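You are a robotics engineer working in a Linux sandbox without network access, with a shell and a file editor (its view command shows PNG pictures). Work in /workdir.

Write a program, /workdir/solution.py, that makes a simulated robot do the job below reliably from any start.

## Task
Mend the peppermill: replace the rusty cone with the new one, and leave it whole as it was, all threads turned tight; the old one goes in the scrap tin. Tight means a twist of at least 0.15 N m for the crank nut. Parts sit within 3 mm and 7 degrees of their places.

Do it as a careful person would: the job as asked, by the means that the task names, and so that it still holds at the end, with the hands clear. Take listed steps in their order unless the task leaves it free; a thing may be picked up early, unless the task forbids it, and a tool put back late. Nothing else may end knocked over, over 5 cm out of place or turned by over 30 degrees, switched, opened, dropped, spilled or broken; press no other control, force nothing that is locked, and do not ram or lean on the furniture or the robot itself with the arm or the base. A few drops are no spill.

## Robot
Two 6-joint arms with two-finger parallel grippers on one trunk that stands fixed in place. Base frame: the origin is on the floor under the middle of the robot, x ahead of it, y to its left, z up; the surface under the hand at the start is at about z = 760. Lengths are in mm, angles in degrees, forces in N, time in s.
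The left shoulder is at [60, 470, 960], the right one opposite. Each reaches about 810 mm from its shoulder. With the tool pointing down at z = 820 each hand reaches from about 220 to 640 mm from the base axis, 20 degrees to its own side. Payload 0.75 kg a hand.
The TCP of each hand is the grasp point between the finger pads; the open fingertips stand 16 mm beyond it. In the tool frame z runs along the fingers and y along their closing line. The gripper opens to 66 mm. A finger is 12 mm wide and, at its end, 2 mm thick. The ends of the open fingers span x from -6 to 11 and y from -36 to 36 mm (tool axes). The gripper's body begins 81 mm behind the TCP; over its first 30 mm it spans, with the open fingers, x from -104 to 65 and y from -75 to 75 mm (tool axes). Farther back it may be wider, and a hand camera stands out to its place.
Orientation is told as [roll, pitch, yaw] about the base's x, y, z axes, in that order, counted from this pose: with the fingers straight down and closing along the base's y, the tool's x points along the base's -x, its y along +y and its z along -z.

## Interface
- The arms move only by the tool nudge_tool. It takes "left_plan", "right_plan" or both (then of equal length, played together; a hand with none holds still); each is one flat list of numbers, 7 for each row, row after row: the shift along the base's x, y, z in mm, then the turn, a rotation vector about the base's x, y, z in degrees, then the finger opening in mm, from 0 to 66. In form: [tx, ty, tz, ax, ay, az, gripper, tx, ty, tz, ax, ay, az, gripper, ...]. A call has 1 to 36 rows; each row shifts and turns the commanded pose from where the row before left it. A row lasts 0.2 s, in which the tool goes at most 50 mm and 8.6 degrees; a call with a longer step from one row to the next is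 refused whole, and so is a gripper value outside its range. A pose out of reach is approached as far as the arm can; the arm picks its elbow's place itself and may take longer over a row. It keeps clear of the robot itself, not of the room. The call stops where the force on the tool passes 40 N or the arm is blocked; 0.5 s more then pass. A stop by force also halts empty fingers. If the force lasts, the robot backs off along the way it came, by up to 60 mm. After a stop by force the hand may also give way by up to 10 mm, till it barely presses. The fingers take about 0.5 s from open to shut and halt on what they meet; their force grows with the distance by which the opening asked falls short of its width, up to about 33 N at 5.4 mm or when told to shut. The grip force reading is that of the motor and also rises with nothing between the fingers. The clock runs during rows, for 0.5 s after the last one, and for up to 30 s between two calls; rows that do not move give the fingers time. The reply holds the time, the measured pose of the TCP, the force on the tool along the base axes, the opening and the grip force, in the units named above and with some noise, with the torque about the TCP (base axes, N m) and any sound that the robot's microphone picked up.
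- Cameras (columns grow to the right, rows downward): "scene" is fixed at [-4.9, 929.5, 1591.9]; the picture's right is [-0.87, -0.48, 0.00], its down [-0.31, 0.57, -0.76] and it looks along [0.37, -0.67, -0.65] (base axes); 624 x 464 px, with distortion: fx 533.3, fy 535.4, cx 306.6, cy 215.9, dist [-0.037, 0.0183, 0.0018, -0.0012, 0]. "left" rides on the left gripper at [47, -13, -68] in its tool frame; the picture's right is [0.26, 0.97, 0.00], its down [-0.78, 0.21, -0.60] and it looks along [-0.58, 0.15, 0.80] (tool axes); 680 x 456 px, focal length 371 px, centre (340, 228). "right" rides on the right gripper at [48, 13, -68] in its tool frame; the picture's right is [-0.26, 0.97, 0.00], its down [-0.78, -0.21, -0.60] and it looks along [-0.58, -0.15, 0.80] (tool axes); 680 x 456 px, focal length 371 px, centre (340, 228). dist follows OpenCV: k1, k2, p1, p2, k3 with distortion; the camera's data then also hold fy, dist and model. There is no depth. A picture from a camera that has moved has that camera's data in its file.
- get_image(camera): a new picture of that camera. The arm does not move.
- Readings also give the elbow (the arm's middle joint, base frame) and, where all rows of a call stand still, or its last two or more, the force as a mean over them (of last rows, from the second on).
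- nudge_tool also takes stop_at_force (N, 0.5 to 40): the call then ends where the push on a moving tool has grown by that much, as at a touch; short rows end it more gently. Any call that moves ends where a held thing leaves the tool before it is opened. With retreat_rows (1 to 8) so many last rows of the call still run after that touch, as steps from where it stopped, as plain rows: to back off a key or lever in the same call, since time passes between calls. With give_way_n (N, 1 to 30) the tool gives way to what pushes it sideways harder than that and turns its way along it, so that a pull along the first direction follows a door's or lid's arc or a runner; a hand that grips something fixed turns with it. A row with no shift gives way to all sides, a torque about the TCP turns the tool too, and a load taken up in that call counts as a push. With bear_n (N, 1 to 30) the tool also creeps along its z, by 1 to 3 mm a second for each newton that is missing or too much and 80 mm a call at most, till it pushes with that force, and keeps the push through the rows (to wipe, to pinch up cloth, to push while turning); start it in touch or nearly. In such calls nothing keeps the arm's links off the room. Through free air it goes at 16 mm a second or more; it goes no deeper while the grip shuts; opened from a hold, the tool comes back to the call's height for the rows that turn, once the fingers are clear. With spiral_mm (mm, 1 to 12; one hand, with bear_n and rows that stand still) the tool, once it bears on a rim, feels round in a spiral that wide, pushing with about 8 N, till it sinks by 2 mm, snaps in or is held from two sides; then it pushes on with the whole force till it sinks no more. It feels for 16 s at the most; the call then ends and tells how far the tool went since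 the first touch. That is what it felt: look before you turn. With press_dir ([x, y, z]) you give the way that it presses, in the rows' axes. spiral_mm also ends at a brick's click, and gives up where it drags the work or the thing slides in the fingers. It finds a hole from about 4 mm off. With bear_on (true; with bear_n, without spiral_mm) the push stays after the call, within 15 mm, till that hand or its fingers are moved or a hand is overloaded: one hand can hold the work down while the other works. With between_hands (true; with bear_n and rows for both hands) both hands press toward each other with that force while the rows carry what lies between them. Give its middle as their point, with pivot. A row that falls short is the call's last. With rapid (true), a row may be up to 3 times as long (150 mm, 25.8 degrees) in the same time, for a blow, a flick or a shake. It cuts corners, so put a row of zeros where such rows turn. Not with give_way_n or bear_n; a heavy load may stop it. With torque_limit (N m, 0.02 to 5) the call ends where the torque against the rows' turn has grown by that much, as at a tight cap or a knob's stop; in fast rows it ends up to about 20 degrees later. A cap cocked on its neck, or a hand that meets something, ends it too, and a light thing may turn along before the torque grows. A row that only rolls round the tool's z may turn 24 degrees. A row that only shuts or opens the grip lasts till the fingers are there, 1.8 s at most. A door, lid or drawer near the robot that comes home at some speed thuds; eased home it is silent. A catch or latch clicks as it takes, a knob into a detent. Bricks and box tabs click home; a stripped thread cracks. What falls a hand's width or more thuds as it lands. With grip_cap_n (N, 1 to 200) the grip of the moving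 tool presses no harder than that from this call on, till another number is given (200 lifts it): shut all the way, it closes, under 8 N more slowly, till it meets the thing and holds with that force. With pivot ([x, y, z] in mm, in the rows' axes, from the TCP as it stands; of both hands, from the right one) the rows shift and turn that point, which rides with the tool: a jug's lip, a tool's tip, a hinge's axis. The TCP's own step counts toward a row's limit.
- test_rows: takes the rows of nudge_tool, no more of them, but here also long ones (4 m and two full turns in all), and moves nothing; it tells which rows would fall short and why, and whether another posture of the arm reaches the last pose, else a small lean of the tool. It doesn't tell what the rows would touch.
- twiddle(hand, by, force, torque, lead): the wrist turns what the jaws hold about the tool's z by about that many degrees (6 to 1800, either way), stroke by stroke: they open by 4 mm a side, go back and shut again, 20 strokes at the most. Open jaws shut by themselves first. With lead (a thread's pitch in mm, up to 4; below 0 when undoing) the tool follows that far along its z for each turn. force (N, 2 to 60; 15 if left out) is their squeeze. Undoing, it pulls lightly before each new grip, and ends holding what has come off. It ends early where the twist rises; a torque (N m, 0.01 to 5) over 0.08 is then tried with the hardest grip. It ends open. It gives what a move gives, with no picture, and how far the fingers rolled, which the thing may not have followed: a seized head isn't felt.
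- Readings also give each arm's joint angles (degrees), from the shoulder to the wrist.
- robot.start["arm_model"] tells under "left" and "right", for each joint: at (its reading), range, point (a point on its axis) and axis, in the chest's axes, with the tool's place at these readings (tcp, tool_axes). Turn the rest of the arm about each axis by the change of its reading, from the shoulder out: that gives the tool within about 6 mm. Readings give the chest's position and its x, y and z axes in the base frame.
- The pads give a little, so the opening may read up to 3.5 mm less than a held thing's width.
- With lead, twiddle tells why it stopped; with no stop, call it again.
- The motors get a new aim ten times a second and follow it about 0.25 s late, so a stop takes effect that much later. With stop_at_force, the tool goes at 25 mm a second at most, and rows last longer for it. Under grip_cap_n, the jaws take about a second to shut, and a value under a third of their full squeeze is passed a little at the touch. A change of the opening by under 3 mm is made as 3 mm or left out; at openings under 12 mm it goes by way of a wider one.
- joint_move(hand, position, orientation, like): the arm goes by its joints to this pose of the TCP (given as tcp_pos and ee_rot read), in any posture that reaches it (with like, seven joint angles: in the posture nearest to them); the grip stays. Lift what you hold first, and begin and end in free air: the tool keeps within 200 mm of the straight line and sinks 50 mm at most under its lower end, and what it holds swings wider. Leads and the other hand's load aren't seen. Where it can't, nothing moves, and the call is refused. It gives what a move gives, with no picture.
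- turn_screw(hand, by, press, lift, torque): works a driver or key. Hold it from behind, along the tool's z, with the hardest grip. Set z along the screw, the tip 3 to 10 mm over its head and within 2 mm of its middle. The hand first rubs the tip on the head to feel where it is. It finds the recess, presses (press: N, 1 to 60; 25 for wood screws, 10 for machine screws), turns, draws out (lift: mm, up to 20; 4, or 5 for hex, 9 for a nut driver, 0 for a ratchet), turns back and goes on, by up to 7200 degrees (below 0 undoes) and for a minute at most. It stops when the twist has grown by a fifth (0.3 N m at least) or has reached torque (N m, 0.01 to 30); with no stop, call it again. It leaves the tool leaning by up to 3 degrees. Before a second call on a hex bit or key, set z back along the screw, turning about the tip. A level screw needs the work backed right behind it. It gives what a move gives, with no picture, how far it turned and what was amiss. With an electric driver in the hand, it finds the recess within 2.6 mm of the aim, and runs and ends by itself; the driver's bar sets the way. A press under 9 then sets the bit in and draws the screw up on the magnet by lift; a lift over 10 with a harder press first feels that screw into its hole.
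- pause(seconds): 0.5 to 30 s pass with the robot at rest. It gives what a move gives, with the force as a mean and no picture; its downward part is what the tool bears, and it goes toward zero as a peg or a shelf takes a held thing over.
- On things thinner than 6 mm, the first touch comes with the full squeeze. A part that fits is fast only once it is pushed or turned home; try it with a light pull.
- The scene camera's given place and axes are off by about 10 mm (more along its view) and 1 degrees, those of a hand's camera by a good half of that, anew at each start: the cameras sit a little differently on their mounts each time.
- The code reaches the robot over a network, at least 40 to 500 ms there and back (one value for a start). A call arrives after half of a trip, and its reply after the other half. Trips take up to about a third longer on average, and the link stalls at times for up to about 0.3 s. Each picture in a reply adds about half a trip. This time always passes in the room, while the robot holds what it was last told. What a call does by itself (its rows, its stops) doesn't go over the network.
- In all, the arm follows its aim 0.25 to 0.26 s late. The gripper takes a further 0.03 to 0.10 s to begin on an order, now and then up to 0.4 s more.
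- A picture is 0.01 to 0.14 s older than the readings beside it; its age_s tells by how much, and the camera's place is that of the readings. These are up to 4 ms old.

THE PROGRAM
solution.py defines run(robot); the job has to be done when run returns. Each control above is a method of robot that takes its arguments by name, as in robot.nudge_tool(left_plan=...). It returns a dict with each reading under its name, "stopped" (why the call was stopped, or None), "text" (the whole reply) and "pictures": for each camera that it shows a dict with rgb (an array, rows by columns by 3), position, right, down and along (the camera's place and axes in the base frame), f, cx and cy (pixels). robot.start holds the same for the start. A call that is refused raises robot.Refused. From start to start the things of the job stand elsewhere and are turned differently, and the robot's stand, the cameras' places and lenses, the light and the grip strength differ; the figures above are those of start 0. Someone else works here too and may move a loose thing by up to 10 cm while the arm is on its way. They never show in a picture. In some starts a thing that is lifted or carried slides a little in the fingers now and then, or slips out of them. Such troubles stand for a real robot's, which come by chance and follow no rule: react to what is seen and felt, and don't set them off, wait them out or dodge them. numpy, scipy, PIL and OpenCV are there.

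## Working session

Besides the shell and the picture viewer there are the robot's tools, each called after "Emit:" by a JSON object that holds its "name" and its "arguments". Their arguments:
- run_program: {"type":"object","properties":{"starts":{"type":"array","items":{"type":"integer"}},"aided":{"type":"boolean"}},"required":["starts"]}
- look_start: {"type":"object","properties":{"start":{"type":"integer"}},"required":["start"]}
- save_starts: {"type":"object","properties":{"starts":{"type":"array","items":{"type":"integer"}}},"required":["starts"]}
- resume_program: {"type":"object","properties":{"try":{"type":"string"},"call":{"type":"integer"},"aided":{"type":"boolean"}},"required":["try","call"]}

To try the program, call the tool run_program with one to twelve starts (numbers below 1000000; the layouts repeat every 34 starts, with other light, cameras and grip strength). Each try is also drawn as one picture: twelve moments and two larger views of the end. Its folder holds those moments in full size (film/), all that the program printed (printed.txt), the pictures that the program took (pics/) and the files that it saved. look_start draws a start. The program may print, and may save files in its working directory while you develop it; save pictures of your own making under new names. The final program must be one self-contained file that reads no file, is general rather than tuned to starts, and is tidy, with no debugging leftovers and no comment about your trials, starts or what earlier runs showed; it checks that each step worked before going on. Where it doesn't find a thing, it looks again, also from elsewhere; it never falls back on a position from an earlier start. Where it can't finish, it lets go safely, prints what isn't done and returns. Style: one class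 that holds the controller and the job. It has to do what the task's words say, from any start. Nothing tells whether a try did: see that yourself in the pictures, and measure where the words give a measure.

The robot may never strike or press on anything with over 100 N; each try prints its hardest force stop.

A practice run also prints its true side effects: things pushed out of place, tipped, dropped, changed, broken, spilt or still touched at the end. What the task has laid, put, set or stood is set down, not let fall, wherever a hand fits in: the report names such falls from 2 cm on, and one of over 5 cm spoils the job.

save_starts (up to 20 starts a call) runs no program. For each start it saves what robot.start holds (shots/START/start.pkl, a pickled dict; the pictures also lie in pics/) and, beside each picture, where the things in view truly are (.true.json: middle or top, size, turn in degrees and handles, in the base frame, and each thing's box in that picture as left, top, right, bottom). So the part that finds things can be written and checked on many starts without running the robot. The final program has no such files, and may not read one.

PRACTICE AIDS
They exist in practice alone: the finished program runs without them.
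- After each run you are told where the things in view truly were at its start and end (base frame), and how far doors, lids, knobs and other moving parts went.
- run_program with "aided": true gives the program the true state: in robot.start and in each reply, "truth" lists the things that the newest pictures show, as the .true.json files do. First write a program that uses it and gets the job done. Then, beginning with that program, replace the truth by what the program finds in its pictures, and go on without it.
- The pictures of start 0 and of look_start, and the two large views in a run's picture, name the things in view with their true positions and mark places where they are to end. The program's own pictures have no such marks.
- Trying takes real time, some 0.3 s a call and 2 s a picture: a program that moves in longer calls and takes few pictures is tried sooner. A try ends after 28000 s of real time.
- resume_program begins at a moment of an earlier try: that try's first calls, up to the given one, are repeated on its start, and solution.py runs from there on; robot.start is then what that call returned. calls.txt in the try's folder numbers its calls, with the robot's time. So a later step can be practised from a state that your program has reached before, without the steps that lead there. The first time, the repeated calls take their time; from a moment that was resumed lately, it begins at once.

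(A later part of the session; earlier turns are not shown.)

```bash
cd /workdir && ls && wc -l src/*.py && cat build.sh
```

```text
__pycache__
build.sh
core.py
final_045.py
pics
runs
shots
solution.py
src
src_bak_032
src_bak_037
src_bak_039
src_bak_042
src_bak_044
src_bak_046
src_bak_047
start0
tools
v
   113 src/a_geometry.py
   279 src/b_shapes.py
   167 src/c_models.py
   537 src/d_job.py
    63 src/dev.py
   718 src/e_job.py
     2 src/exp.py
    11 src/exp2.py
    30 src/exp3.py
    24 src/exp4.py
    22 src/exp_drop.py
    10 src/exp_hand.py
     3 src/exp_id.py
  1979 total
#!/bin/bash
# build.sh [exp-file] [state.pkl]: dev build;  build.sh final: final build (notes stripped)
cd /workdir
cat src/[a-e]_*.py > core.py
if [ "$1" = final ]; then
  python3 - <<'PY'
import re
s = open('core.py').read()
s = s.replace('''
    def note(self, *a):
        pass
''', '')
s = re.sub(r'(?m)^ *self\.note\(.*\n', '', s)
assert 'note(' not in s
open('solution.py', 'w').write(s)
PY
else
  cat core.py src/dev.py src/${1:-exp}.py > solution.py
  if [ -n "$2" ]; then echo "STATE = '$(base64 -w0 $2)'" >> solution.py; fi
fi
python3 -m py_compile solution.py
```

```bash
cd /workdir && cat src/e_job.py
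```

```text
    # Finding the parts

    def stands(self):
        """The things on which a part may come to rest: pose, shape and height of each."""
        return [stand for stand in ((self.board, BOARD, 10), (self.tin, TIN, 4), (self.mill, BASE, 77))
                if stand[0] is not None]

    def ground(self, point):
        """The point under this one on which a thing would rest."""
        point = np.array([*point[:2], self.table])
        for place, shape, height in self.stands():
            if distances(carry(inv(place), [point + (0, 0, 5)]), shape)[0] < 0:
                return point + (0, 0, height)
        return point

    def postures(self, name, point):
        """The ways in which a part may rest at a point."""
        return [resting(name, self.ground(point), turn([0, 0, yaw]) @ turn([tilt, 0, 0])) for tilt in PARTS[name].tilts
                for yaw in (range(0, 360, 15) if tilt % 180 or name == "crank" else (0,))]

    def judge(self, views, name):
        """A function that fits a part near a pose. A fit counts less if it sinks into the ground or floats over it,
        and where the ground shows inside its outline; but the new cone mirrors the table.

        The nut has the same outline either way up, a little higher or lower, so its height counts for more."""
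        part, board = PARTS[name], [] if self.board is None else placed(BOARD[:1], self.board)
        grounds = np.array([plain(view, silhouette(view, board)) | bare_table(view) & (name != "new cone")
                            for view in views])
        supports = self.trunk + board + placed(PLATE, self.mill)

        def fit(start, spread=LOOSE):
            score, place = refine(views, part.shape, start, spread)
            inside = np.array([silhouette(view, part.shape, place) & (view.free > 0) for view in views])
            height = self.headroom(carry(place, part.corners), supports, False).min()
            afloat = max(abs(height - 4) - 8, 0) + 0.4 * abs(height) * (name == "nut")
            return score * (inside & ~grounds).sum() / (inside.sum() + 1) / (1 + (afloat / 5) ** 2), place

        return fit

    def blobs(self, view):
        """Narrows a view down to the open table, and gives the points at which something lies on it."""
        bare, pixels = bare_table(view), np.dstack(np.indices(view.free.shape)[::-1])
        ground = on_level(view, pixels, self.table)
        near = norm(ground[..., :2] - self.arms[view.hand].points[1, :2], axis=2) < WRIST + STRETCH
        view.free &= charted(self.open, ground) & near & ~silhouette(view, self.holders(), margin=5)
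        patches, count = ndimage.label(ndimage.binary_opening(~bare & (view.free > 0), iterations=2))
        found = sorted((pixels[patches == label] for label in range(1, count + 1)), key=len, reverse=True)
        return [on_level(view, patch.mean(0), self.table + 15) for patch in found[:5] if len(patch) > 60]

    def candidates(self, views, name):
        """The poses at which a part seems to lie in these views, the likeliest first."""
        shape, known, fits, places = PARTS[name].shape, self.known(spare=name), [], []
        fit = self.judge([self.aimed(view, known) for view in views], name)
        for view in (self.aimed(view, known) for view in views):
            for point in self.blobs(view):
                fits += [fit(place) for _, place in locate(view, shape, self.postures(name, point), 45, LOOSE, 2)]
        for stand, _, height in self.stands():
            points = carry(stand, list(product((-28, 28), (-28, 28), (height,))))
            higher = [body for body in known if body.ends[..., 2].max() > points[0, 2] + 3]
            views = [self.aimed(view, higher) for view in views]
            fit, guesses = self.judge(views, name), [guess for point in points for guess in self.postures(name, point)]
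            shown = [covering(view, view.free > 0, points, 50).mean() for view in views]
            for view in (views[k] for k in np.argsort(shown)[-2:] if shown[k] > 0.5):
                fits += [fit(place) for _, place in locate(view, shape, guesses, 45, LOOSE, 5)]
        for score, place in sorted(fits, key=SCORE, reverse=True):
            if score > 0.05 and all(norm(middle(name, place) - middle(name, other)) > 35 for other in places):
                places.append(place)
        return places[:3]

    def close_views(self, hand, name, guess):
        """Two close pictures of a part, from the sides where the least of it is hidden; what hides it is left out."""
        point, points = middle(name, guess), carry(guess, PARTS[name].corners[::3])
        others, views = self.known(spare=name), []
        targets = [self.vantage(hand, point, 125, swing, lean) for swing, lean in SIDES]
        targets = [target for target in targets if self.reaches(hand, target)] or targets[:2]
        merits = np.array([min(self.in_sight(hand, target, points, others), 0.9) - 0.005 * rank
                           - target[2, 3] / 700 for rank, target in enumerate(targets)])
        eyes = np.array([carry(target, self.arms[hand].mount[:3, 3]) for target in targets])
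        for _ in range(2):
            best = merits.argmax()
            views.append(self.aimed(self.look_from(hand, targets[best]),
                                    [body for body in others if hidden(points, eyes[best], [body]).any()]))
            merits -= np.maximum(1 - norm(eyes - eyes[best], axis=1) / 70, 0)
        return views

    def examine(self, hand, name, guess):
        """Looks closely at where a part is thought to be; gives the best fit with its score."""
        part, views = PARTS[name], self.close_views(hand, name, guess)
        fit = self.judge(views, name)
        fits = [fit(guess, (3, 3, 2, 2, 2, 6))]
        if fits[0][0] < part.sure + 0.14 or slant(guess) > 8:
            guesses = [guess] + self.postures(name, middle(name, guess))
            fits += [fit(place) for view in views for _, place in locate(view, part.shape, guesses, 55, LOOSE, 5)]
        if name == "nut":
            fits.append(fit(max(fits, key=SCORE)[1] @ NUT_OVERTURNED))
        score, place = max(fits, key=SCORE)
        self.note("examine", name, score, place)
        return score, upright(place[:3, 3], bearing(place[:, 0])) if slant(place) < 8 else place

    def guesses(self, hand, name):
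        """Where a part may be: where it last was, then round there or round the board, then anywhere on the table."""
        if name in self.places:
            yield self.places[name]
        near = self.places.pop(name, self.board if name == "new cone" else None)
        if near is not None:
            yield from self.candidates([self.watch(hand, near[:3, 3], 235, swing) for swing in (-60, 0, 55)], name)
        views = self.sweep(hand, self.setbacks)
        if hand == LEFT:
            self.spot_board(views)
        yield from self.candidates(views, name)

    def find(self, hand, name):
        """Examines guess after guess till a fit is beyond doubt, and takes the best.

        A fit counts less where the hand came for the part in vain."""
        self.set_gap(hand, OPEN)
        fits, sure = [], PARTS[name].sure
        for guess in self.guesses(hand, name):
            score, place = self.examine(hand, name, guess)
            if score > sure:
                fits.append((score * 0.85 ** sum(norm(place[:3, 3] - point) < 15 for point in self.misses), place))
                if fits[-1][0] > 1.25 * sure:
                    break
        if not fits:
            raise Trouble(f"the {name} was not found")
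        self.places[name] = max(fits, key=SCORE)[1]

    def seek(self, name):
        """Looks for a part with the nearer hand, then with the other."""
        hand = RIGHT if name in self.places and self.places[name][1, 3] < 0 else LEFT
        try:
            self.find(hand, name)
        except Trouble:
            self.find(OTHER[hand], name)

    def find_tin(self):
        self.set_gap(RIGHT, OPEN)
        for attempt in range(3):
            if self.tin is not None:
                views = [self.watch(RIGHT, self.tin[:3, 3], 170, swing) for swing in (-25, 25)]
                score, tin = refine(views, TIN, self.tin, (6, 6, 2, 1, 1, 5))
                self.note("tin", "", score, tin)
                if score > SURE:
                    self.tin = tin
                    return
            self.spot_tin(self.sweep(RIGHT, attempt))
        raise Trouble("the tin was not found")

    def track_mill(self, view):
        """Follows the mill from where it was last seen, unless a held part hides it."""
        arm, loose = self.arms[view.hand], [name for name in ("crank", "nut") if name in self.fitted]
        covers = [body for name in loose for body in placed(PARTS[name].shape, self.part_on_mill(name))]
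        covers += placed(PARTS[arm.held].shape, self.tool(view.hand) @ arm.grip) if arm.held else []
        view, shape = self.aimed(view, covers), self.mill_shape(without=loose)
        if arm.held == "hopper" and (self.tool(view.hand) @ arm.grip - self.mill)[2, 3] > PIN_TOP - 30:
            view.free |= np.all([silhouette(view, [rim], self.tool(view.hand) @ arm.grip) for rim in BORE], axis=0)
        score, place = refine([view], shape, self.mill, (3, 3, 1.5, 0.4, 0.4, 2), shown=0.1 if arm.held else 0.3)
        if score < SURE and arm.held and contour(view, shape, self.mill)[3].mean() < 0.1:
            return
        if score < SURE:
            score, place = locate(view, shape, [self.mill @ upright((0, 0, 0), yaw) for yaw in (-15, 0, 15)], 70,
                                  (10, 10, 2, 0.4, 0.4, 8))[0]
        self.note("mill", "", score, place)
        if score < SURE - 0.06:
            raise Trouble("the mill is not where it was")
        self.mill = upright(carry(place, (0, 0, 165)) - (0, 0, 165), bearing(place[:, 0]))

    def find_mill(self):
        for attempt in range(3):
            try:
                return self.track_mill(self.watch(LEFT, carry(self.mill, (0, 0, 95)), 260))
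            except Trouble:
                yaw = bearing(self.mill[:, 0])
                self.spot_mill(self.sweep(LEFT, attempt))
                self.mill = upright(self.mill[:3, 3], yaw + wrapped(bearing(self.mill[:, 0]) - yaw, 90))
                self.home = self.mill[:3, 3]
        raise Trouble("the mill was not found")

    def sight_on_shaft(self, view, name, heights):
        """How far over its seat a part is on the shaft, trying these heights; None if it isn't seen there.

        A fit below the seat counts less, for there it follows the edges of the part beneath."""
        spread = (0.5, 0.5, 2, 2, 4, 5) if name == "crank" else (0.4, 0.4, 2, 1.5, 1.5, 1)
        seat = raised(self.mill, PARTS[name].seat)
        score, place = max((refine([view], PARTS[name].shape, raised(seat, height) @ droop, spread, (6, 3, 3))
                            for height in heights for droop in DROOPS[:3 if name == "crank" else 1]), key=SCORE)
        self.note("shaft", name, score, place)
        height = place[2, 3] - seat[2, 3]
        return height if score / (1 + min(height + 1, 0) ** 2 / 2) > 0.85 * PARTS[name].sure else None

    def measure_grip(self, view):
        """Finds how the held part lies in the fingers, where it may slide and pivot; tells whether it was seen.

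        A round part has much the same outline from several sides, so a fit counts less the more it has moved."""
        arm, tool = self.arms[view.hand], self.tool(view.hand)
        shape, guess = PARTS[arm.held].shape, tool @ arm.grip
        pivots = [tool @ pose((0, 0, PINCH), turn([0, tilt, 0])) @ pose((0, 0, -PINCH)) @ arm.grip
                  for tilt in range(-30, 31, 10)]
        fits = [(0.92 * score, place) for score, place in locate(view, shape, pivots, 30, (4, 4, 4, 8, 8, 8), 7)]
        fits.append(refine([view], shape, guess, (1.5, 1.5, 2, 4, 4, 3)))
        score, place = max(fits, key=lambda fit: fit[0] / (1 + (slant(inv(guess) @ fit[1]) / 45) ** 2))
        self.note("grip", arm.held, score, place)
        if score > PARTS[arm.held].sure:
            arm.grip = inv(tool) @ place
        return score > PARTS[arm.held].sure

    # Handling the parts

    def seating(self, name, grip, grace):
        """The hand's pose that puts a part on its seat, facing outward if the part is round; None if there is none."""
        part = PARTS[name]
        outward = self.radial(LEFT, self.mill[:3, 3]) + 90 - bearing((self.mill @ inv(grip))[:, 1])
        for yaw in (0,) if name == "crank" else outward + np.array(sorted(range(-180, 180, 15), key=abs)):
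            target = self.mill @ upright((0, 0, part.seat), yaw) @ inv(grip)
            if all(self.reaches(LEFT, raised(target, height), grace) for height in (PIN_TOP + 10 - part.seat, 0)):
                return target
        return None

    def suits_mill(self, name, grasp, grace=0):
        """Whether a part can be put on the shaft with this grasp."""
        return (slant(grasp) > 180 - SHAFT_LEAN - max(grace, 0) and girth(name, grasp) == PARTS[name].holds[0][2]
                and self.seating(name, inv(grasp), grace) is not None)

    def grasps(self, hand, name, place, holds):
        """The poses of the hand, in the part's frame, that pinch it at these holds, the easiest first.

        A pose counts as harder if the part cannot be stood up from it, or if one like it has just failed."""
        standing, radial = slant(place) < 8, self.radial(hand, place[:3, 3])
        yaws = np.arange(0, 360, 15) + radial - bearing(place[:, 0]) * standing
        leans = (0, 4, 8, 12, 16, 22, 30, 38, 46) if standing else (0, 15, 30, 45, 60, 70, *range(90, 181, 15))

        def effort(grasp):
            target, lean = place @ grasp, (180 - slant(grasp)) * (standing or name != "old cone")
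            return (lean + 180 - slant(target) + abs(wrapped(bearing(target[:, 1]) - 90 - radial)) / 8
                    + 60 * abs(target[2, 1]) + (200 + lean) * (lean > PARTS[name].topple + WRIST_TILT + 3)
                    + sum(max(40 - norm(difference(target, failed)), 0) for failed in self.blocked))

        grasps = [grasping(hold, yaw, lean * side) for hold in holds for lean in leans for side in (1, -1)
                  for yaw in ((0, 180) if name == "crank" and not hold[0] else yaws)]
        ends = [grasping_ends(name, yaw, side) for yaw in yaws for side in (1, -1) if name != "crank"]
        rough = grasping_round(name, place) if name == "nut" and not standing else []
        return [grasp for group in (grasps, ends, rough) for grasp in sorted(group, key=effort)
                if slant(place @ grasp) > 120]

    def choose_grasp(self, hand, name, place, anyhow=False):
        """The easiest pose for the hand in the part's frame, or None. Unless any will do, it is one that suits the
        mill, if possible with reach to spare, for the part never lies in the fingers quite as planned."""
        on_shaft, holds = name in self.fitted, PARTS[name].holds
        rise = PIN_TOP + 10 - (place[2, 3] - self.mill[2, 3]) if on_shaft else 35
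< truncated lines 251-392 >
...ove(hand, raised(target, 30))

    def park(self, hand):
        self.set_down(hand, self.choose_spot(hand, self.arms[hand].held))

    def stand_aside(self, name, hand=LEFT):
        self.pick(hand, name)
        self.park(hand)

    def can_take(self, hand, name):
        return name in self.places and self.choose_grasp(hand, name, self.places[name], anyhow=True) is not None

    def bring(self, name):
        """Has the other hand bring a loose part over, if the hand that needs it cannot get at it."""
        hand, self.handled = PARTS[name].hand, name
        if name not in self.fitted and not self.can_take(hand, name):
            self.seek(name)
            if not self.can_take(hand, name) and self.can_take(OTHER[hand], name):
                self.stand_aside(name, OTHER[hand])

    def slip_on(self, name):
        """Lets the held part down the shaft on to its seat; where it is held up, it is tried a little to the side."""
        arm, part = self.arms[LEFT], PARTS[name]
        rest, height = THREAD * (name == "nut"), PIN_TOP + 6 - part.seat
        self.travel(LEFT, raised(self.seating(name, arm.grip, GRACE), height + 6))
        for offset in FEELERS:
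            self.check_hold(LEFT)
            view = self.look(LEFT)
            seen = self.measure_grip(view)
            self.track_mill(view)
            target = self.seating(name, arm.grip, GRACE)
            if target is None or not seen:
                raise Trouble(f"the {name} lies askew in the fingers")
            target = pose(offset) @ target
            self.settle(LEFT, raised(target, height), 0.5, 2.5)
            self.note("aimed", name, 0, raised(target, height))
            stops = [step - part.seat - 5 for step in part.steps if rest + 5 < step - part.seat < height + 3]
            stuck = self.lower(LEFT, target, stops + [rest - 1.5])
            self.note("lowered", name, stuck or 0, target)
            if stuck is None or stuck < rest + 4.5:
                self.release(LEFT)
                self.fitted[name] = rest
                self.move(LEFT, raised(target, rest + 35))
                return
            height = stuck + 3
            self.move(LEFT, raised(target, height), touching=True)
        raise Trouble(f"the {name} does not go down the shaft")

    def inspect(self, name):
        """Looks whether a part is on the shaft, and how far over its seat."""
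        self.fitted.pop(name, None)
        view = self.watch(LEFT, carry(self.mill, (0, 0, PARTS[name].seat + 10)), 240,
                          (0, 35, -35)[self.setbacks % 3], 10)
        heights = np.arange(0, PIN_TOP + 2 - PARTS[name].seat, 4)
        height = self.sight_on_shaft(view, name, heights)
        if height is not None:
            self.fitted[name] = height
        self.track_mill(view)
        if height is not None:
            height = self.sight_on_shaft(view, name, [height])
            self.fitted[name] = height if height is None or height > 3.5 or name == "nut" else 0.0
        if self.fitted.get(name) is None:
            self.fitted.pop(name, None)
        return self.fitted.get(name)

    # The nut

    def over_nut(self, roll):
        """The hand's pose for turning the nut, as upright as the arm's reach allows, with the last joint at roll.

        It is a little toward the mill's first place, so that stroke after stroke does not walk the mill away."""
        drift = (self.mill[:3, 3] - self.home) * (1, 1, 0)
        place = pose(-drift * min(0.1, 1 / (norm(drift) + 1e-9))) @ self.part_on_mill("nut")
        yaw = self.radial(LEFT, place[:3, 3])
        for lean in range(12):
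            target = pointing(carry(place, (0, 0, 12)), yaw, lean) @ pose((0, 0, -PINCH))
            if norm(self.outreach(LEFT, target)) < STRETCH + 4:
                break
        return shifted(target, np.array([0, 0, 0, 0, 0, self.joints_for(LEFT, target)[5] - roll]))

    def grip_nut(self, roll):
        """Takes the nut, clear of the crank, with the last joint at roll, having looked at how high it stands.

        A grip beside the nut's axis would swing the mill round, and is taken anew."""
        self.move(LEFT, self.over_nut(roll), stride=20)
        view = self.look(LEFT)
        self.track_mill(view)
        height = self.sight_on_shaft(view, "nut", [self.fitted["nut"]])
        if height is None:
            raise Trouble("the nut is not seen on the shaft")
        self.fitted["nut"] = max(height, 0)
        for within in (1.1, 1.2, 1.4, 1.7, 2.5):
            self.settle(LEFT, self.over_nut(roll), 0.6, 1.6)
            gripped = self.pinch(LEFT, NUT_WIDTH)
            self.note("nut", "", height, self.over_nut(roll))
            off = carry(inv(self.over_nut(roll)) @ self.tool(LEFT), (0, 0, PINCH))
            if gripped and abs(off[0]) < within and -4 < off[2] - PINCH < 3:
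                return
            self.release(LEFT)
        raise Trouble("the fingers missed the nut")

    def bear_down(self):
        """Presses the mill on to the table by its nut, so that it does not turn along.

        The shoulder and the elbow alone do that, for the wrist would also push sideways."""
        arm = self.arms[LEFT]
        sag = self.slack(LEFT, arm.joints)[0]
        self.send(LEFT, [kinematics(arm, arm.joints + sag - 1.5 * (sag - arm.bias) * (0, 1, 1, 0, 0, 0))[0]] * 2)

    def approach_nut(self):
        self.handled = "nut"
        self.set_gap(LEFT, opening(NUT_WIDTH))
        self.travel(LEFT, raised(self.over_nut(0), 30))
        self.track_mill(self.look(LEFT))
        self.move(LEFT, raised(self.over_nut(0), 22))
        self.settle(LEFT, raised(self.over_nut(0), 22), 1.5, 4)
        if self.lower(LEFT, self.over_nut(0), (8, 0)) is not None:
            raise Trouble("the fingers met something on their way to the nut")

    def leave_nut(self):
        self.move(LEFT, self.over_nut(0), stride=20)
        self.move(LEFT, raised(self.over_nut(0), 30))

    def unscrew(self):
        """Breaks the nut loose by two short turns, and runs it up the thread till it is free."""
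        self.approach_nut()
        for angle in (-25, -40) if self.fitted["nut"] < 1 else ():
            self.grip_nut(wrapped(self.arms[LEFT].joints[5], FACET))
            self.bear_down()
            self.roll(LEFT, angle)
            self.note("moments", "", 0, [self.reply["left_moment"][2]])
            self.release(LEFT)
        turned = self.fitted["nut"] / PITCH * 360
        while turned < (THREAD / PITCH + 1.2) * 360:
            self.grip_nut(-STROKE / 2)
            self.roll(LEFT, -STROKE, PITCH * STROKE / 360)
            self.release(LEFT)
            turned += STROKE
            self.fitted["nut"] = min(self.fitted["nut"] + PITCH * STROKE / 360, THREAD)
        if self.fitted["nut"] < THREAD - 1.5:
            raise Trouble("the nut does not come up the thread")
        self.fitted["nut"] = THREAD
        self.leave_nut()
        self.face_crank([self.watch(LEFT, carry(self.mill, (0, 0, 165)), 270)])

    def twist(self, angle):
        """Turns the nut on by a step, and gives the moment against that."""
        self.roll(LEFT, angle, -PITCH * angle / 360)
        return self.reply["left_moment"][2]

    def screw(self):
        """Screws the nut down, in small steps toward the end, till it resists; then tightens it."""
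        self.approach_nut()
        moments, start = [], self.fitted["nut"]
        for stroke in range(14):
            self.grip_nut(STROKE / 2)
            if stroke == 5 and self.fitted["nut"] > max(start - 1.5, THREAD / 2):
                self.release(LEFT)
                self.leave_nut()
                self.put_on("nut")
                raise Trouble("the nut does not catch the thread")
            steps, seated = 6 if self.fitted["nut"] > 2.6 else 18, False
            for _ in range(steps):
                moments.append(self.twist(STROKE / steps))
                seated = moments[-1] > min(np.median(moments), IDLE) + 0.1
                if seated:
                    break
            self.note("moments", "", 0, moments[-steps:])
            self.release(LEFT)
            if not seated:
                self.fitted["nut"] = max(self.fitted["nut"] - PITCH * STROKE / 360, 0)
            elif any(self.tighten(min(np.median(moments), IDLE)) > enough for enough in (FIRM - 0.03, TIGHT, TIGHT)):
                self.tight = self.fitted["nut"] < 2.5
                self.leave_nut()
                if self.tight:
                    return
                break
        raise Trouble("the nut does not come tight on its seat")

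    def tighten(self, idle):
        """Takes the seated nut by its flats and turns it on till it is firm or the pads slip; gives the twist borne."""
        self.grip_nut(wrapped(self.arms[LEFT].joints[5] + 3, FACET) + FACET)
        start = self.tool(LEFT)[:3, 3]
        self.bear_down()
        moments = [self.twist(4) - idle for _ in range(2)]
        for _ in range(10):
            moments.append(self.twist(4) - idle)
            self.borne = np.mean(sorted(moments)[-3:])
            slipping = self.borne > max(TIGHT, moments[-1] + 0.06) or norm(self.tool(LEFT)[:3, 3] - start) > 3.5
            if self.borne > FIRM or slipping:
                break
        self.note("moments", "", norm(self.tool(LEFT)[:3, 3] - start), moments)
        self.release(LEFT)
        return self.borne

    # The job

    def scrap(self):
        """The right hand puts the old cone in the tin."""
        name = "old cone"
        self.bring(name)
        if not self.in_tin(self.places[name]):
            self.find_tin()
            self.pick(RIGHT, name)
            self.set_down(RIGHT, self.spot_in_tin())
        self.find(RIGHT, name)
        self.find_tin()
        self.scrapped = self.in_tin(self.places[name])

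    def in_tin(self, place):
        return self.tin is not None and (np.abs(carry(inv(self.tin), middle("old cone", place))) < (45, 35, 35)).all()

    def spot_in_tin(self):
        """A pose in the tin for the held cone: upright if the grip allows it, else as it lies in an upright hand."""
        arm, solids = self.arms[RIGHT], self.obstacles(spare=["tin"])
        grasp, radial = inv(arm.grip), self.radial(RIGHT, self.tin[:3, 3])
        for level in (turn([0, 0, 90 - bearing(grasp[:, 1])]), DOWN @ arm.grip[:3, :3]):
            for lean, swing in product((0, 8, 16, 30), (0, 45, -45, 90, -90, 180)):
                rotation = turn(heading(radial - 90) * lean) @ turn([0, 0, radial + swing]) @ level
                place = resting("old cone", self.ground(self.tin[:3, 3]), rotation)
                if slant(place @ grasp) > 145 and self.fits(RIGHT, place @ grasp, opening(arm.width), solids):
                    return raised(place, 4)
        raise Trouble("the hand cannot reach into the tin")

    def take_apart(self):
        top = max(self.fitted, key=["old cone", *STACK].index)
        if top == "nut" and self.fitted["nut"] < THREAD:
            self.unscrew()
        else:
            self.stand_aside(top)

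    def seated(self, name):
        return self.fitted.get(name, np.inf) <= (THREAD + 3 if name == "nut" else 0)

    def put_on(self, name):
        """Fits a part; one that can't be taken in a way that suits the mill is first stood up somewhere else."""
        self.bring(name)
        self.pick(LEFT, name)
        grip = self.arms[LEFT].grip
        if not self.suits_mill(name, inv(grip), GRACE / 2):
            self.shun(self.tool(LEFT) @ grip)
            return self.park(LEFT)
        self.slip_on(name)
        if self.inspect(name) is None:
            self.places[name] = self.part_on_mill(name)
        if not self.seated(name):
            raise Trouble(f"the {name} is not on its seat")

    def next_step(self):
        """What has to be done next, or None."""
        if "old cone" in self.fitted:
            if "new cone" not in self.places:
                return lambda: self.find(LEFT, "new cone")
            if slant(self.places["new cone"]) > 8:
                return lambda: self.stand_aside("new cone")
            return self.take_apart
        if not self.scrapped:
            return self.scrap
        for name in STACK:
            if not self.seated(name):
                return lambda: self.put_on(name)
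        return None if self.tight else self.screw

    def empty_hand(self, hand):
        """Stands aside what the hand still holds and lifts it clear; notes where a part that slipped out was lost."""
        arm = self.arms[hand]
        if arm.held and not self.holds(hand):
            self.places[arm.held], arm.held = upright(self.ground(self.tool(hand)[:3, 3])), None
        if arm.held:
            self.park(hand)
        elif arm.gap == 0:
            self.release(hand)
        self.lift(hand, np.clip(self.table + 250 - self.tool(hand)[2, 3], 0, 60))
        self.set_gap(hand, OPEN)

    def recover(self):
        """Empties the hand and looks at the mill again, where the part last handled may be; makes room if need be."""
        self.empty_hand(self.busy)
        self.find_mill()
        name, other, self.in_the_way = self.handled, self.in_the_way, None
        if name and norm((self.places.get(name, self.mill) - self.mill)[:2, 3]) < 40 and not (
                name == "new cone" and "old cone" in self.fitted):
            if self.inspect(name) is not None:
                self.places.pop(name, None)
        if other and other != "old cone":
            self.stand_aside(other)

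    def withdraw(self):
        """Lets go of everything and takes the hands away."""
        for _ in range(3):
            try:
                self.empty_hand(self.busy)
                return self.travel(self.busy, ASIDE[self.busy])
            except Trouble as trouble:
                print(f"While withdrawing: {trouble}.")

    def undone(self):
        missing = [f"the {name} is not in its place" for name in STACK if not self.seated(name)]
        return (["the old cone is not in the tin"] * (not self.scrapped) + missing
                + ["the nut is not tightened"] * (not self.tight))

    def mend(self):
        """Works step by step; after a setback it takes stock and goes on from there."""
        step = self.survey
        for _ in range(4 * PATIENCE):
            try:
                step()
                step = self.next_step()
            except (Trouble, ValueError) as trouble:
                self.note("trouble", str(trouble), 0, None)
                print(f"Setback: {trouble}.")
                self.setbacks += 1
                step = self.recover if self.ready else self.survey
            if step is None or self.setbacks > PATIENCE:
                break
        self.withdraw()
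        if self.undone():
            print("Not done: " + "; ".join(self.undone()) + ".")
        else:
            print(f"The peppermill is mended; its nut bore a twist of {self.borne:.2f} N m.")

    def note(self, *a):
        pass


def run(robot):
    Mender(robot).mend()
```

```bash
cd /workdir && sed -n 245,395p src/e_job.py
```

```text
    def choose_grasp(self, hand, name, place, anyhow=False):
        """The easiest pose for the hand in the part's frame, or None. Unless any will do, it is one that suits the
        mill, if possible with reach to spare, for the part never lies in the fingers quite as planned."""
        on_shaft, holds = name in self.fitted, PARTS[name].holds
        rise = PIN_TOP + 10 - (place[2, 3] - self.mill[2, 3]) if on_shaft else 35
        fitting = not (anyhow or on_shaft or name == "old cone" or slant(place) > 8)
        grasps = self.grasps(hand, name, place, holds if anyhow or slant(place) > 60 else holds[:1])
        grasps = [grasp for grasp in grasps if not on_shaft or slant(grasp) > 180 - SHAFT_LEAN]
        for boldness in range(4 if anyhow else 2):
            solids = self.obstacles([name] + ["mill"] * on_shaft + ["board", "tin"] * (boldness > 1))
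            for spare, grasp in product((2 * GRACE, GRACE, 0) if fitting else (0,), grasps):
                if (self.fits(hand, place @ grasp, opening(girth(name, grasp)), solids, rise, not boldness,
                              1 if boldness < 3 else 0.15)
                        and straddles(name, place, grasp) and (not fitting or self.suits_mill(name, grasp, -spare))):
                    return grasp
        return None

    def spots(self, hand, name, tilt, room):
        """The poses on the bare table at which the hand can leave what it holds, so tilted and with this much room,
        the handiest first. What is meant for the other hand goes between the arms."""
        arm, part = self.arms[hand], PARTS[name]
        grasp, solids, neighbours = inv(arm.grip), self.obstacles(), self.obstacles(spare=["board", "tin"])
        points = self.cells(0)[::4, ::4][self.room[::4, ::4] > 28]
        points = points[distances(points + (0, 0, 10), neighbours) > room + 12]
        own, taker = (norm(points[:, :2] - self.arms[each].points[1, :2], axis=1) for each in (hand, part.hand))
        effort = norm((points - self.tool(hand)[:3, 3])[:, :2], axis=1) - 2 * np.minimum(charted(self.room, points), 70)
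        effort += 0.6 * own + 3 * np.maximum(own - 520, 0) if hand == part.hand else 10 * np.maximum(own, taker)
        axis = np.cross(grasp[:3, 2], (0, 0, -1))
        tilted = turn(axis / (norm(axis) + 1e-9) * tilt)
        for point in points[np.argsort(effort)][:300]:
            for swing in (0, 45, -45, 90, -90, 135, -135, 180):
                yaw = self.radial(hand, point) + swing - (bearing(grasp[:, 1]) - 90)
                place = resting(name, point, turn([0, 0, yaw]) @ tilted)
                corners = carry(place, part.corners[::3])
                if (charted(self.room, corners).min() > 14 and distances(corners, solids).min() > 10
                        and distances(corners, neighbours).min() > room
                        and self.fits(hand, raised(place @ grasp, 4), opening(arm.width), solids)):
                    yield place
                    if tilt <= part.topple:
                        break

    def shun(self, place):
        """Strikes a spot off the chart, so that nothing is left there again."""
        self.room[norm(CELLS - place[:2, 3], axis=2) < 25] = 0

    def choose_spot(self, hand, name):
        """Where to leave the held part: upright if the grip allows it, else so that the next grip is a better one."""
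        part, lean, fallback = PARTS[name], 180 - slant(self.arms[hand].grip), None
        tilts = [np.clip(lean - WRIST_TILT, 0, part.topple)] if lean < part.topple + WRIST_TILT + 7 else []
        tilts += [tilt for tilt in part.tilts if tilt > part.topple and abs(tilt - lean) < WRIST_TILT + 13] + [lean]
        for tilt, room in product(tilts, (55, 35)):
            for place in islice(self.spots(hand, name, tilt, room), 24):
                if tilt <= part.topple and hand == part.hand:
                    return place
                again = self.choose_grasp(part.hand, name, place)
                if again is not None and (hand != part.hand
                                          or 180 - slant(again) < max(part.topple + WRIST_TILT + 3, lean - 25)):
                    return place
                fallback = place if fallback is None else fallback
        if fallback is None:
            raise Trouble(f"there is no room for the {name}")
        return fallback

    def pick(self, hand, name):
        """Takes a part from the table or off the shaft."""
        arm, part, on_shaft = self.arms[hand], PARTS[name], name in self.fitted
        self.handled = name
        if not on_shaft:
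            self.find(hand, name)
        place = self.part_on_mill(name) if on_shaft else self.places[name]
        grasp = self.choose_grasp(hand, name, place)
        grasp = self.choose_grasp(hand, name, place, anyhow=True) if grasp is None else grasp
        if grasp is None:
            gaps = {other: norm((at - place)[:2, 3]) for other, at in self.places.items() if other != name}
            self.in_the_way = min((other for other in gaps if gaps[other] < 140), key=gaps.get, default=None)
            raise Trouble(f"the hand cannot get at the {name}")
        self.set_gap(hand, opening(girth(name, grasp)))
        self.travel(hand, raised(place @ grasp, 35))
        view = self.look(hand)
        if on_shaft:
            self.track_mill(view)
            place = self.part_on_mill(name)
        else:
            score, place = refine([view], part.shape, place, (2, 2, 0.7, 0.5, 0.5, 2))
            self.note("hover", name, score, place)
            if score < part.sure:
                self.misses.append(place[:3, 3])
                raise Trouble(f"the {name} is not where it was")
        target = place @ grasp
        self.move(hand, raised(target, 20))
        self.settle(hand, raised(target, 20), 1.5, 4)
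        self.blocked.append(target)
        if self.lower(hand, target, (8, 0)) is not None:
            raise Trouble(f"the fingers met something on their way to the {name}")
        self.settle(hand, target, 0.9, 1.6)
        if not self.pinch(hand, girth(name, grasp)):
            raise Trouble(f"the fingers missed the {name}")
        self.blocked = []
        self.note("closed", name, 0, target)
        arm.held, arm.grip = name, inv(self.tool(hand)) @ place
        self.places.pop(name, None)
        if on_shaft:
            self.draw_off(name, target)
        else:
            self.move(hand, raised(target, 18))
        self.check_hold(hand)
        self.measure_grip(self.look(hand))

    def draw_off(self, name, target):
        """Lifts the held part off the shaft, having seen that the mill stays behind."""
        height, level = self.fitted.pop(name), self.mill[2, 3]
        self.move(LEFT, raised(target, 7), stride=4, touching=True)
        mill, view = self.mill, self.look(LEFT)
        self.track_mill(view)
        if self.mill[2, 3] > level + 3:
            self.move(LEFT, target, stride=3, touching=True)
            self.release(LEFT)
            self.mill, self.fitted[name] = mill, min(height, THREAD - 2)
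            raise Trouble(f"the {name} is still fast on the shaft")
        self.move(LEFT, raised(target, PIN_TOP + 10 - PARTS[name].seat - height))

    def check_hold(self, hand):
        if not self.holds(hand):
            raise Trouble(f"the {self.arms[hand].held} has slipped out of the fingers")

    def set_down(self, hand, place):
        """Stands the held part at a pose and takes the hand away; one that isn't seen in the hand is felt down."""
        arm = self.arms[hand]
        name = arm.held
        self.travel(hand, raised(place, 25) @ inv(arm.grip))
        self.check_hold(hand)
        target, seen = place @ inv(arm.grip), self.measure_grip(self.look(hand))
        if seen and slant(inv(place) @ target @ arm.grip) < 15:
            target = place @ inv(arm.grip)
        else:
            place = resting(name, self.ground(place[:3, 3]), (target @ arm.grip)[:3, :3])
            target = place @ inv(arm.grip)
        self.settle(hand, raised(target, 18), 2.5, 4)
        stuck = self.lower(hand, target, (5, -1) if seen else range(12, -13, -4))
        self.note("down", name, stuck or 0, target)
        if seen and stuck is not None and stuck > 7:
            self.shun(place)
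            raise Trouble(f"something is in the way of the {name}")
        self.release(hand)
        rights = slant(place) < PARTS[name].topple + 2
        self.places[name] = upright(self.ground(place[:3, 3]), bearing(place[:, 0])) if rights else place
        self.move(hand, raised(target, 30))

    def park(self, hand):
        self.set_down(hand, self.choose_spot(hand, self.arms[hand].held))
```

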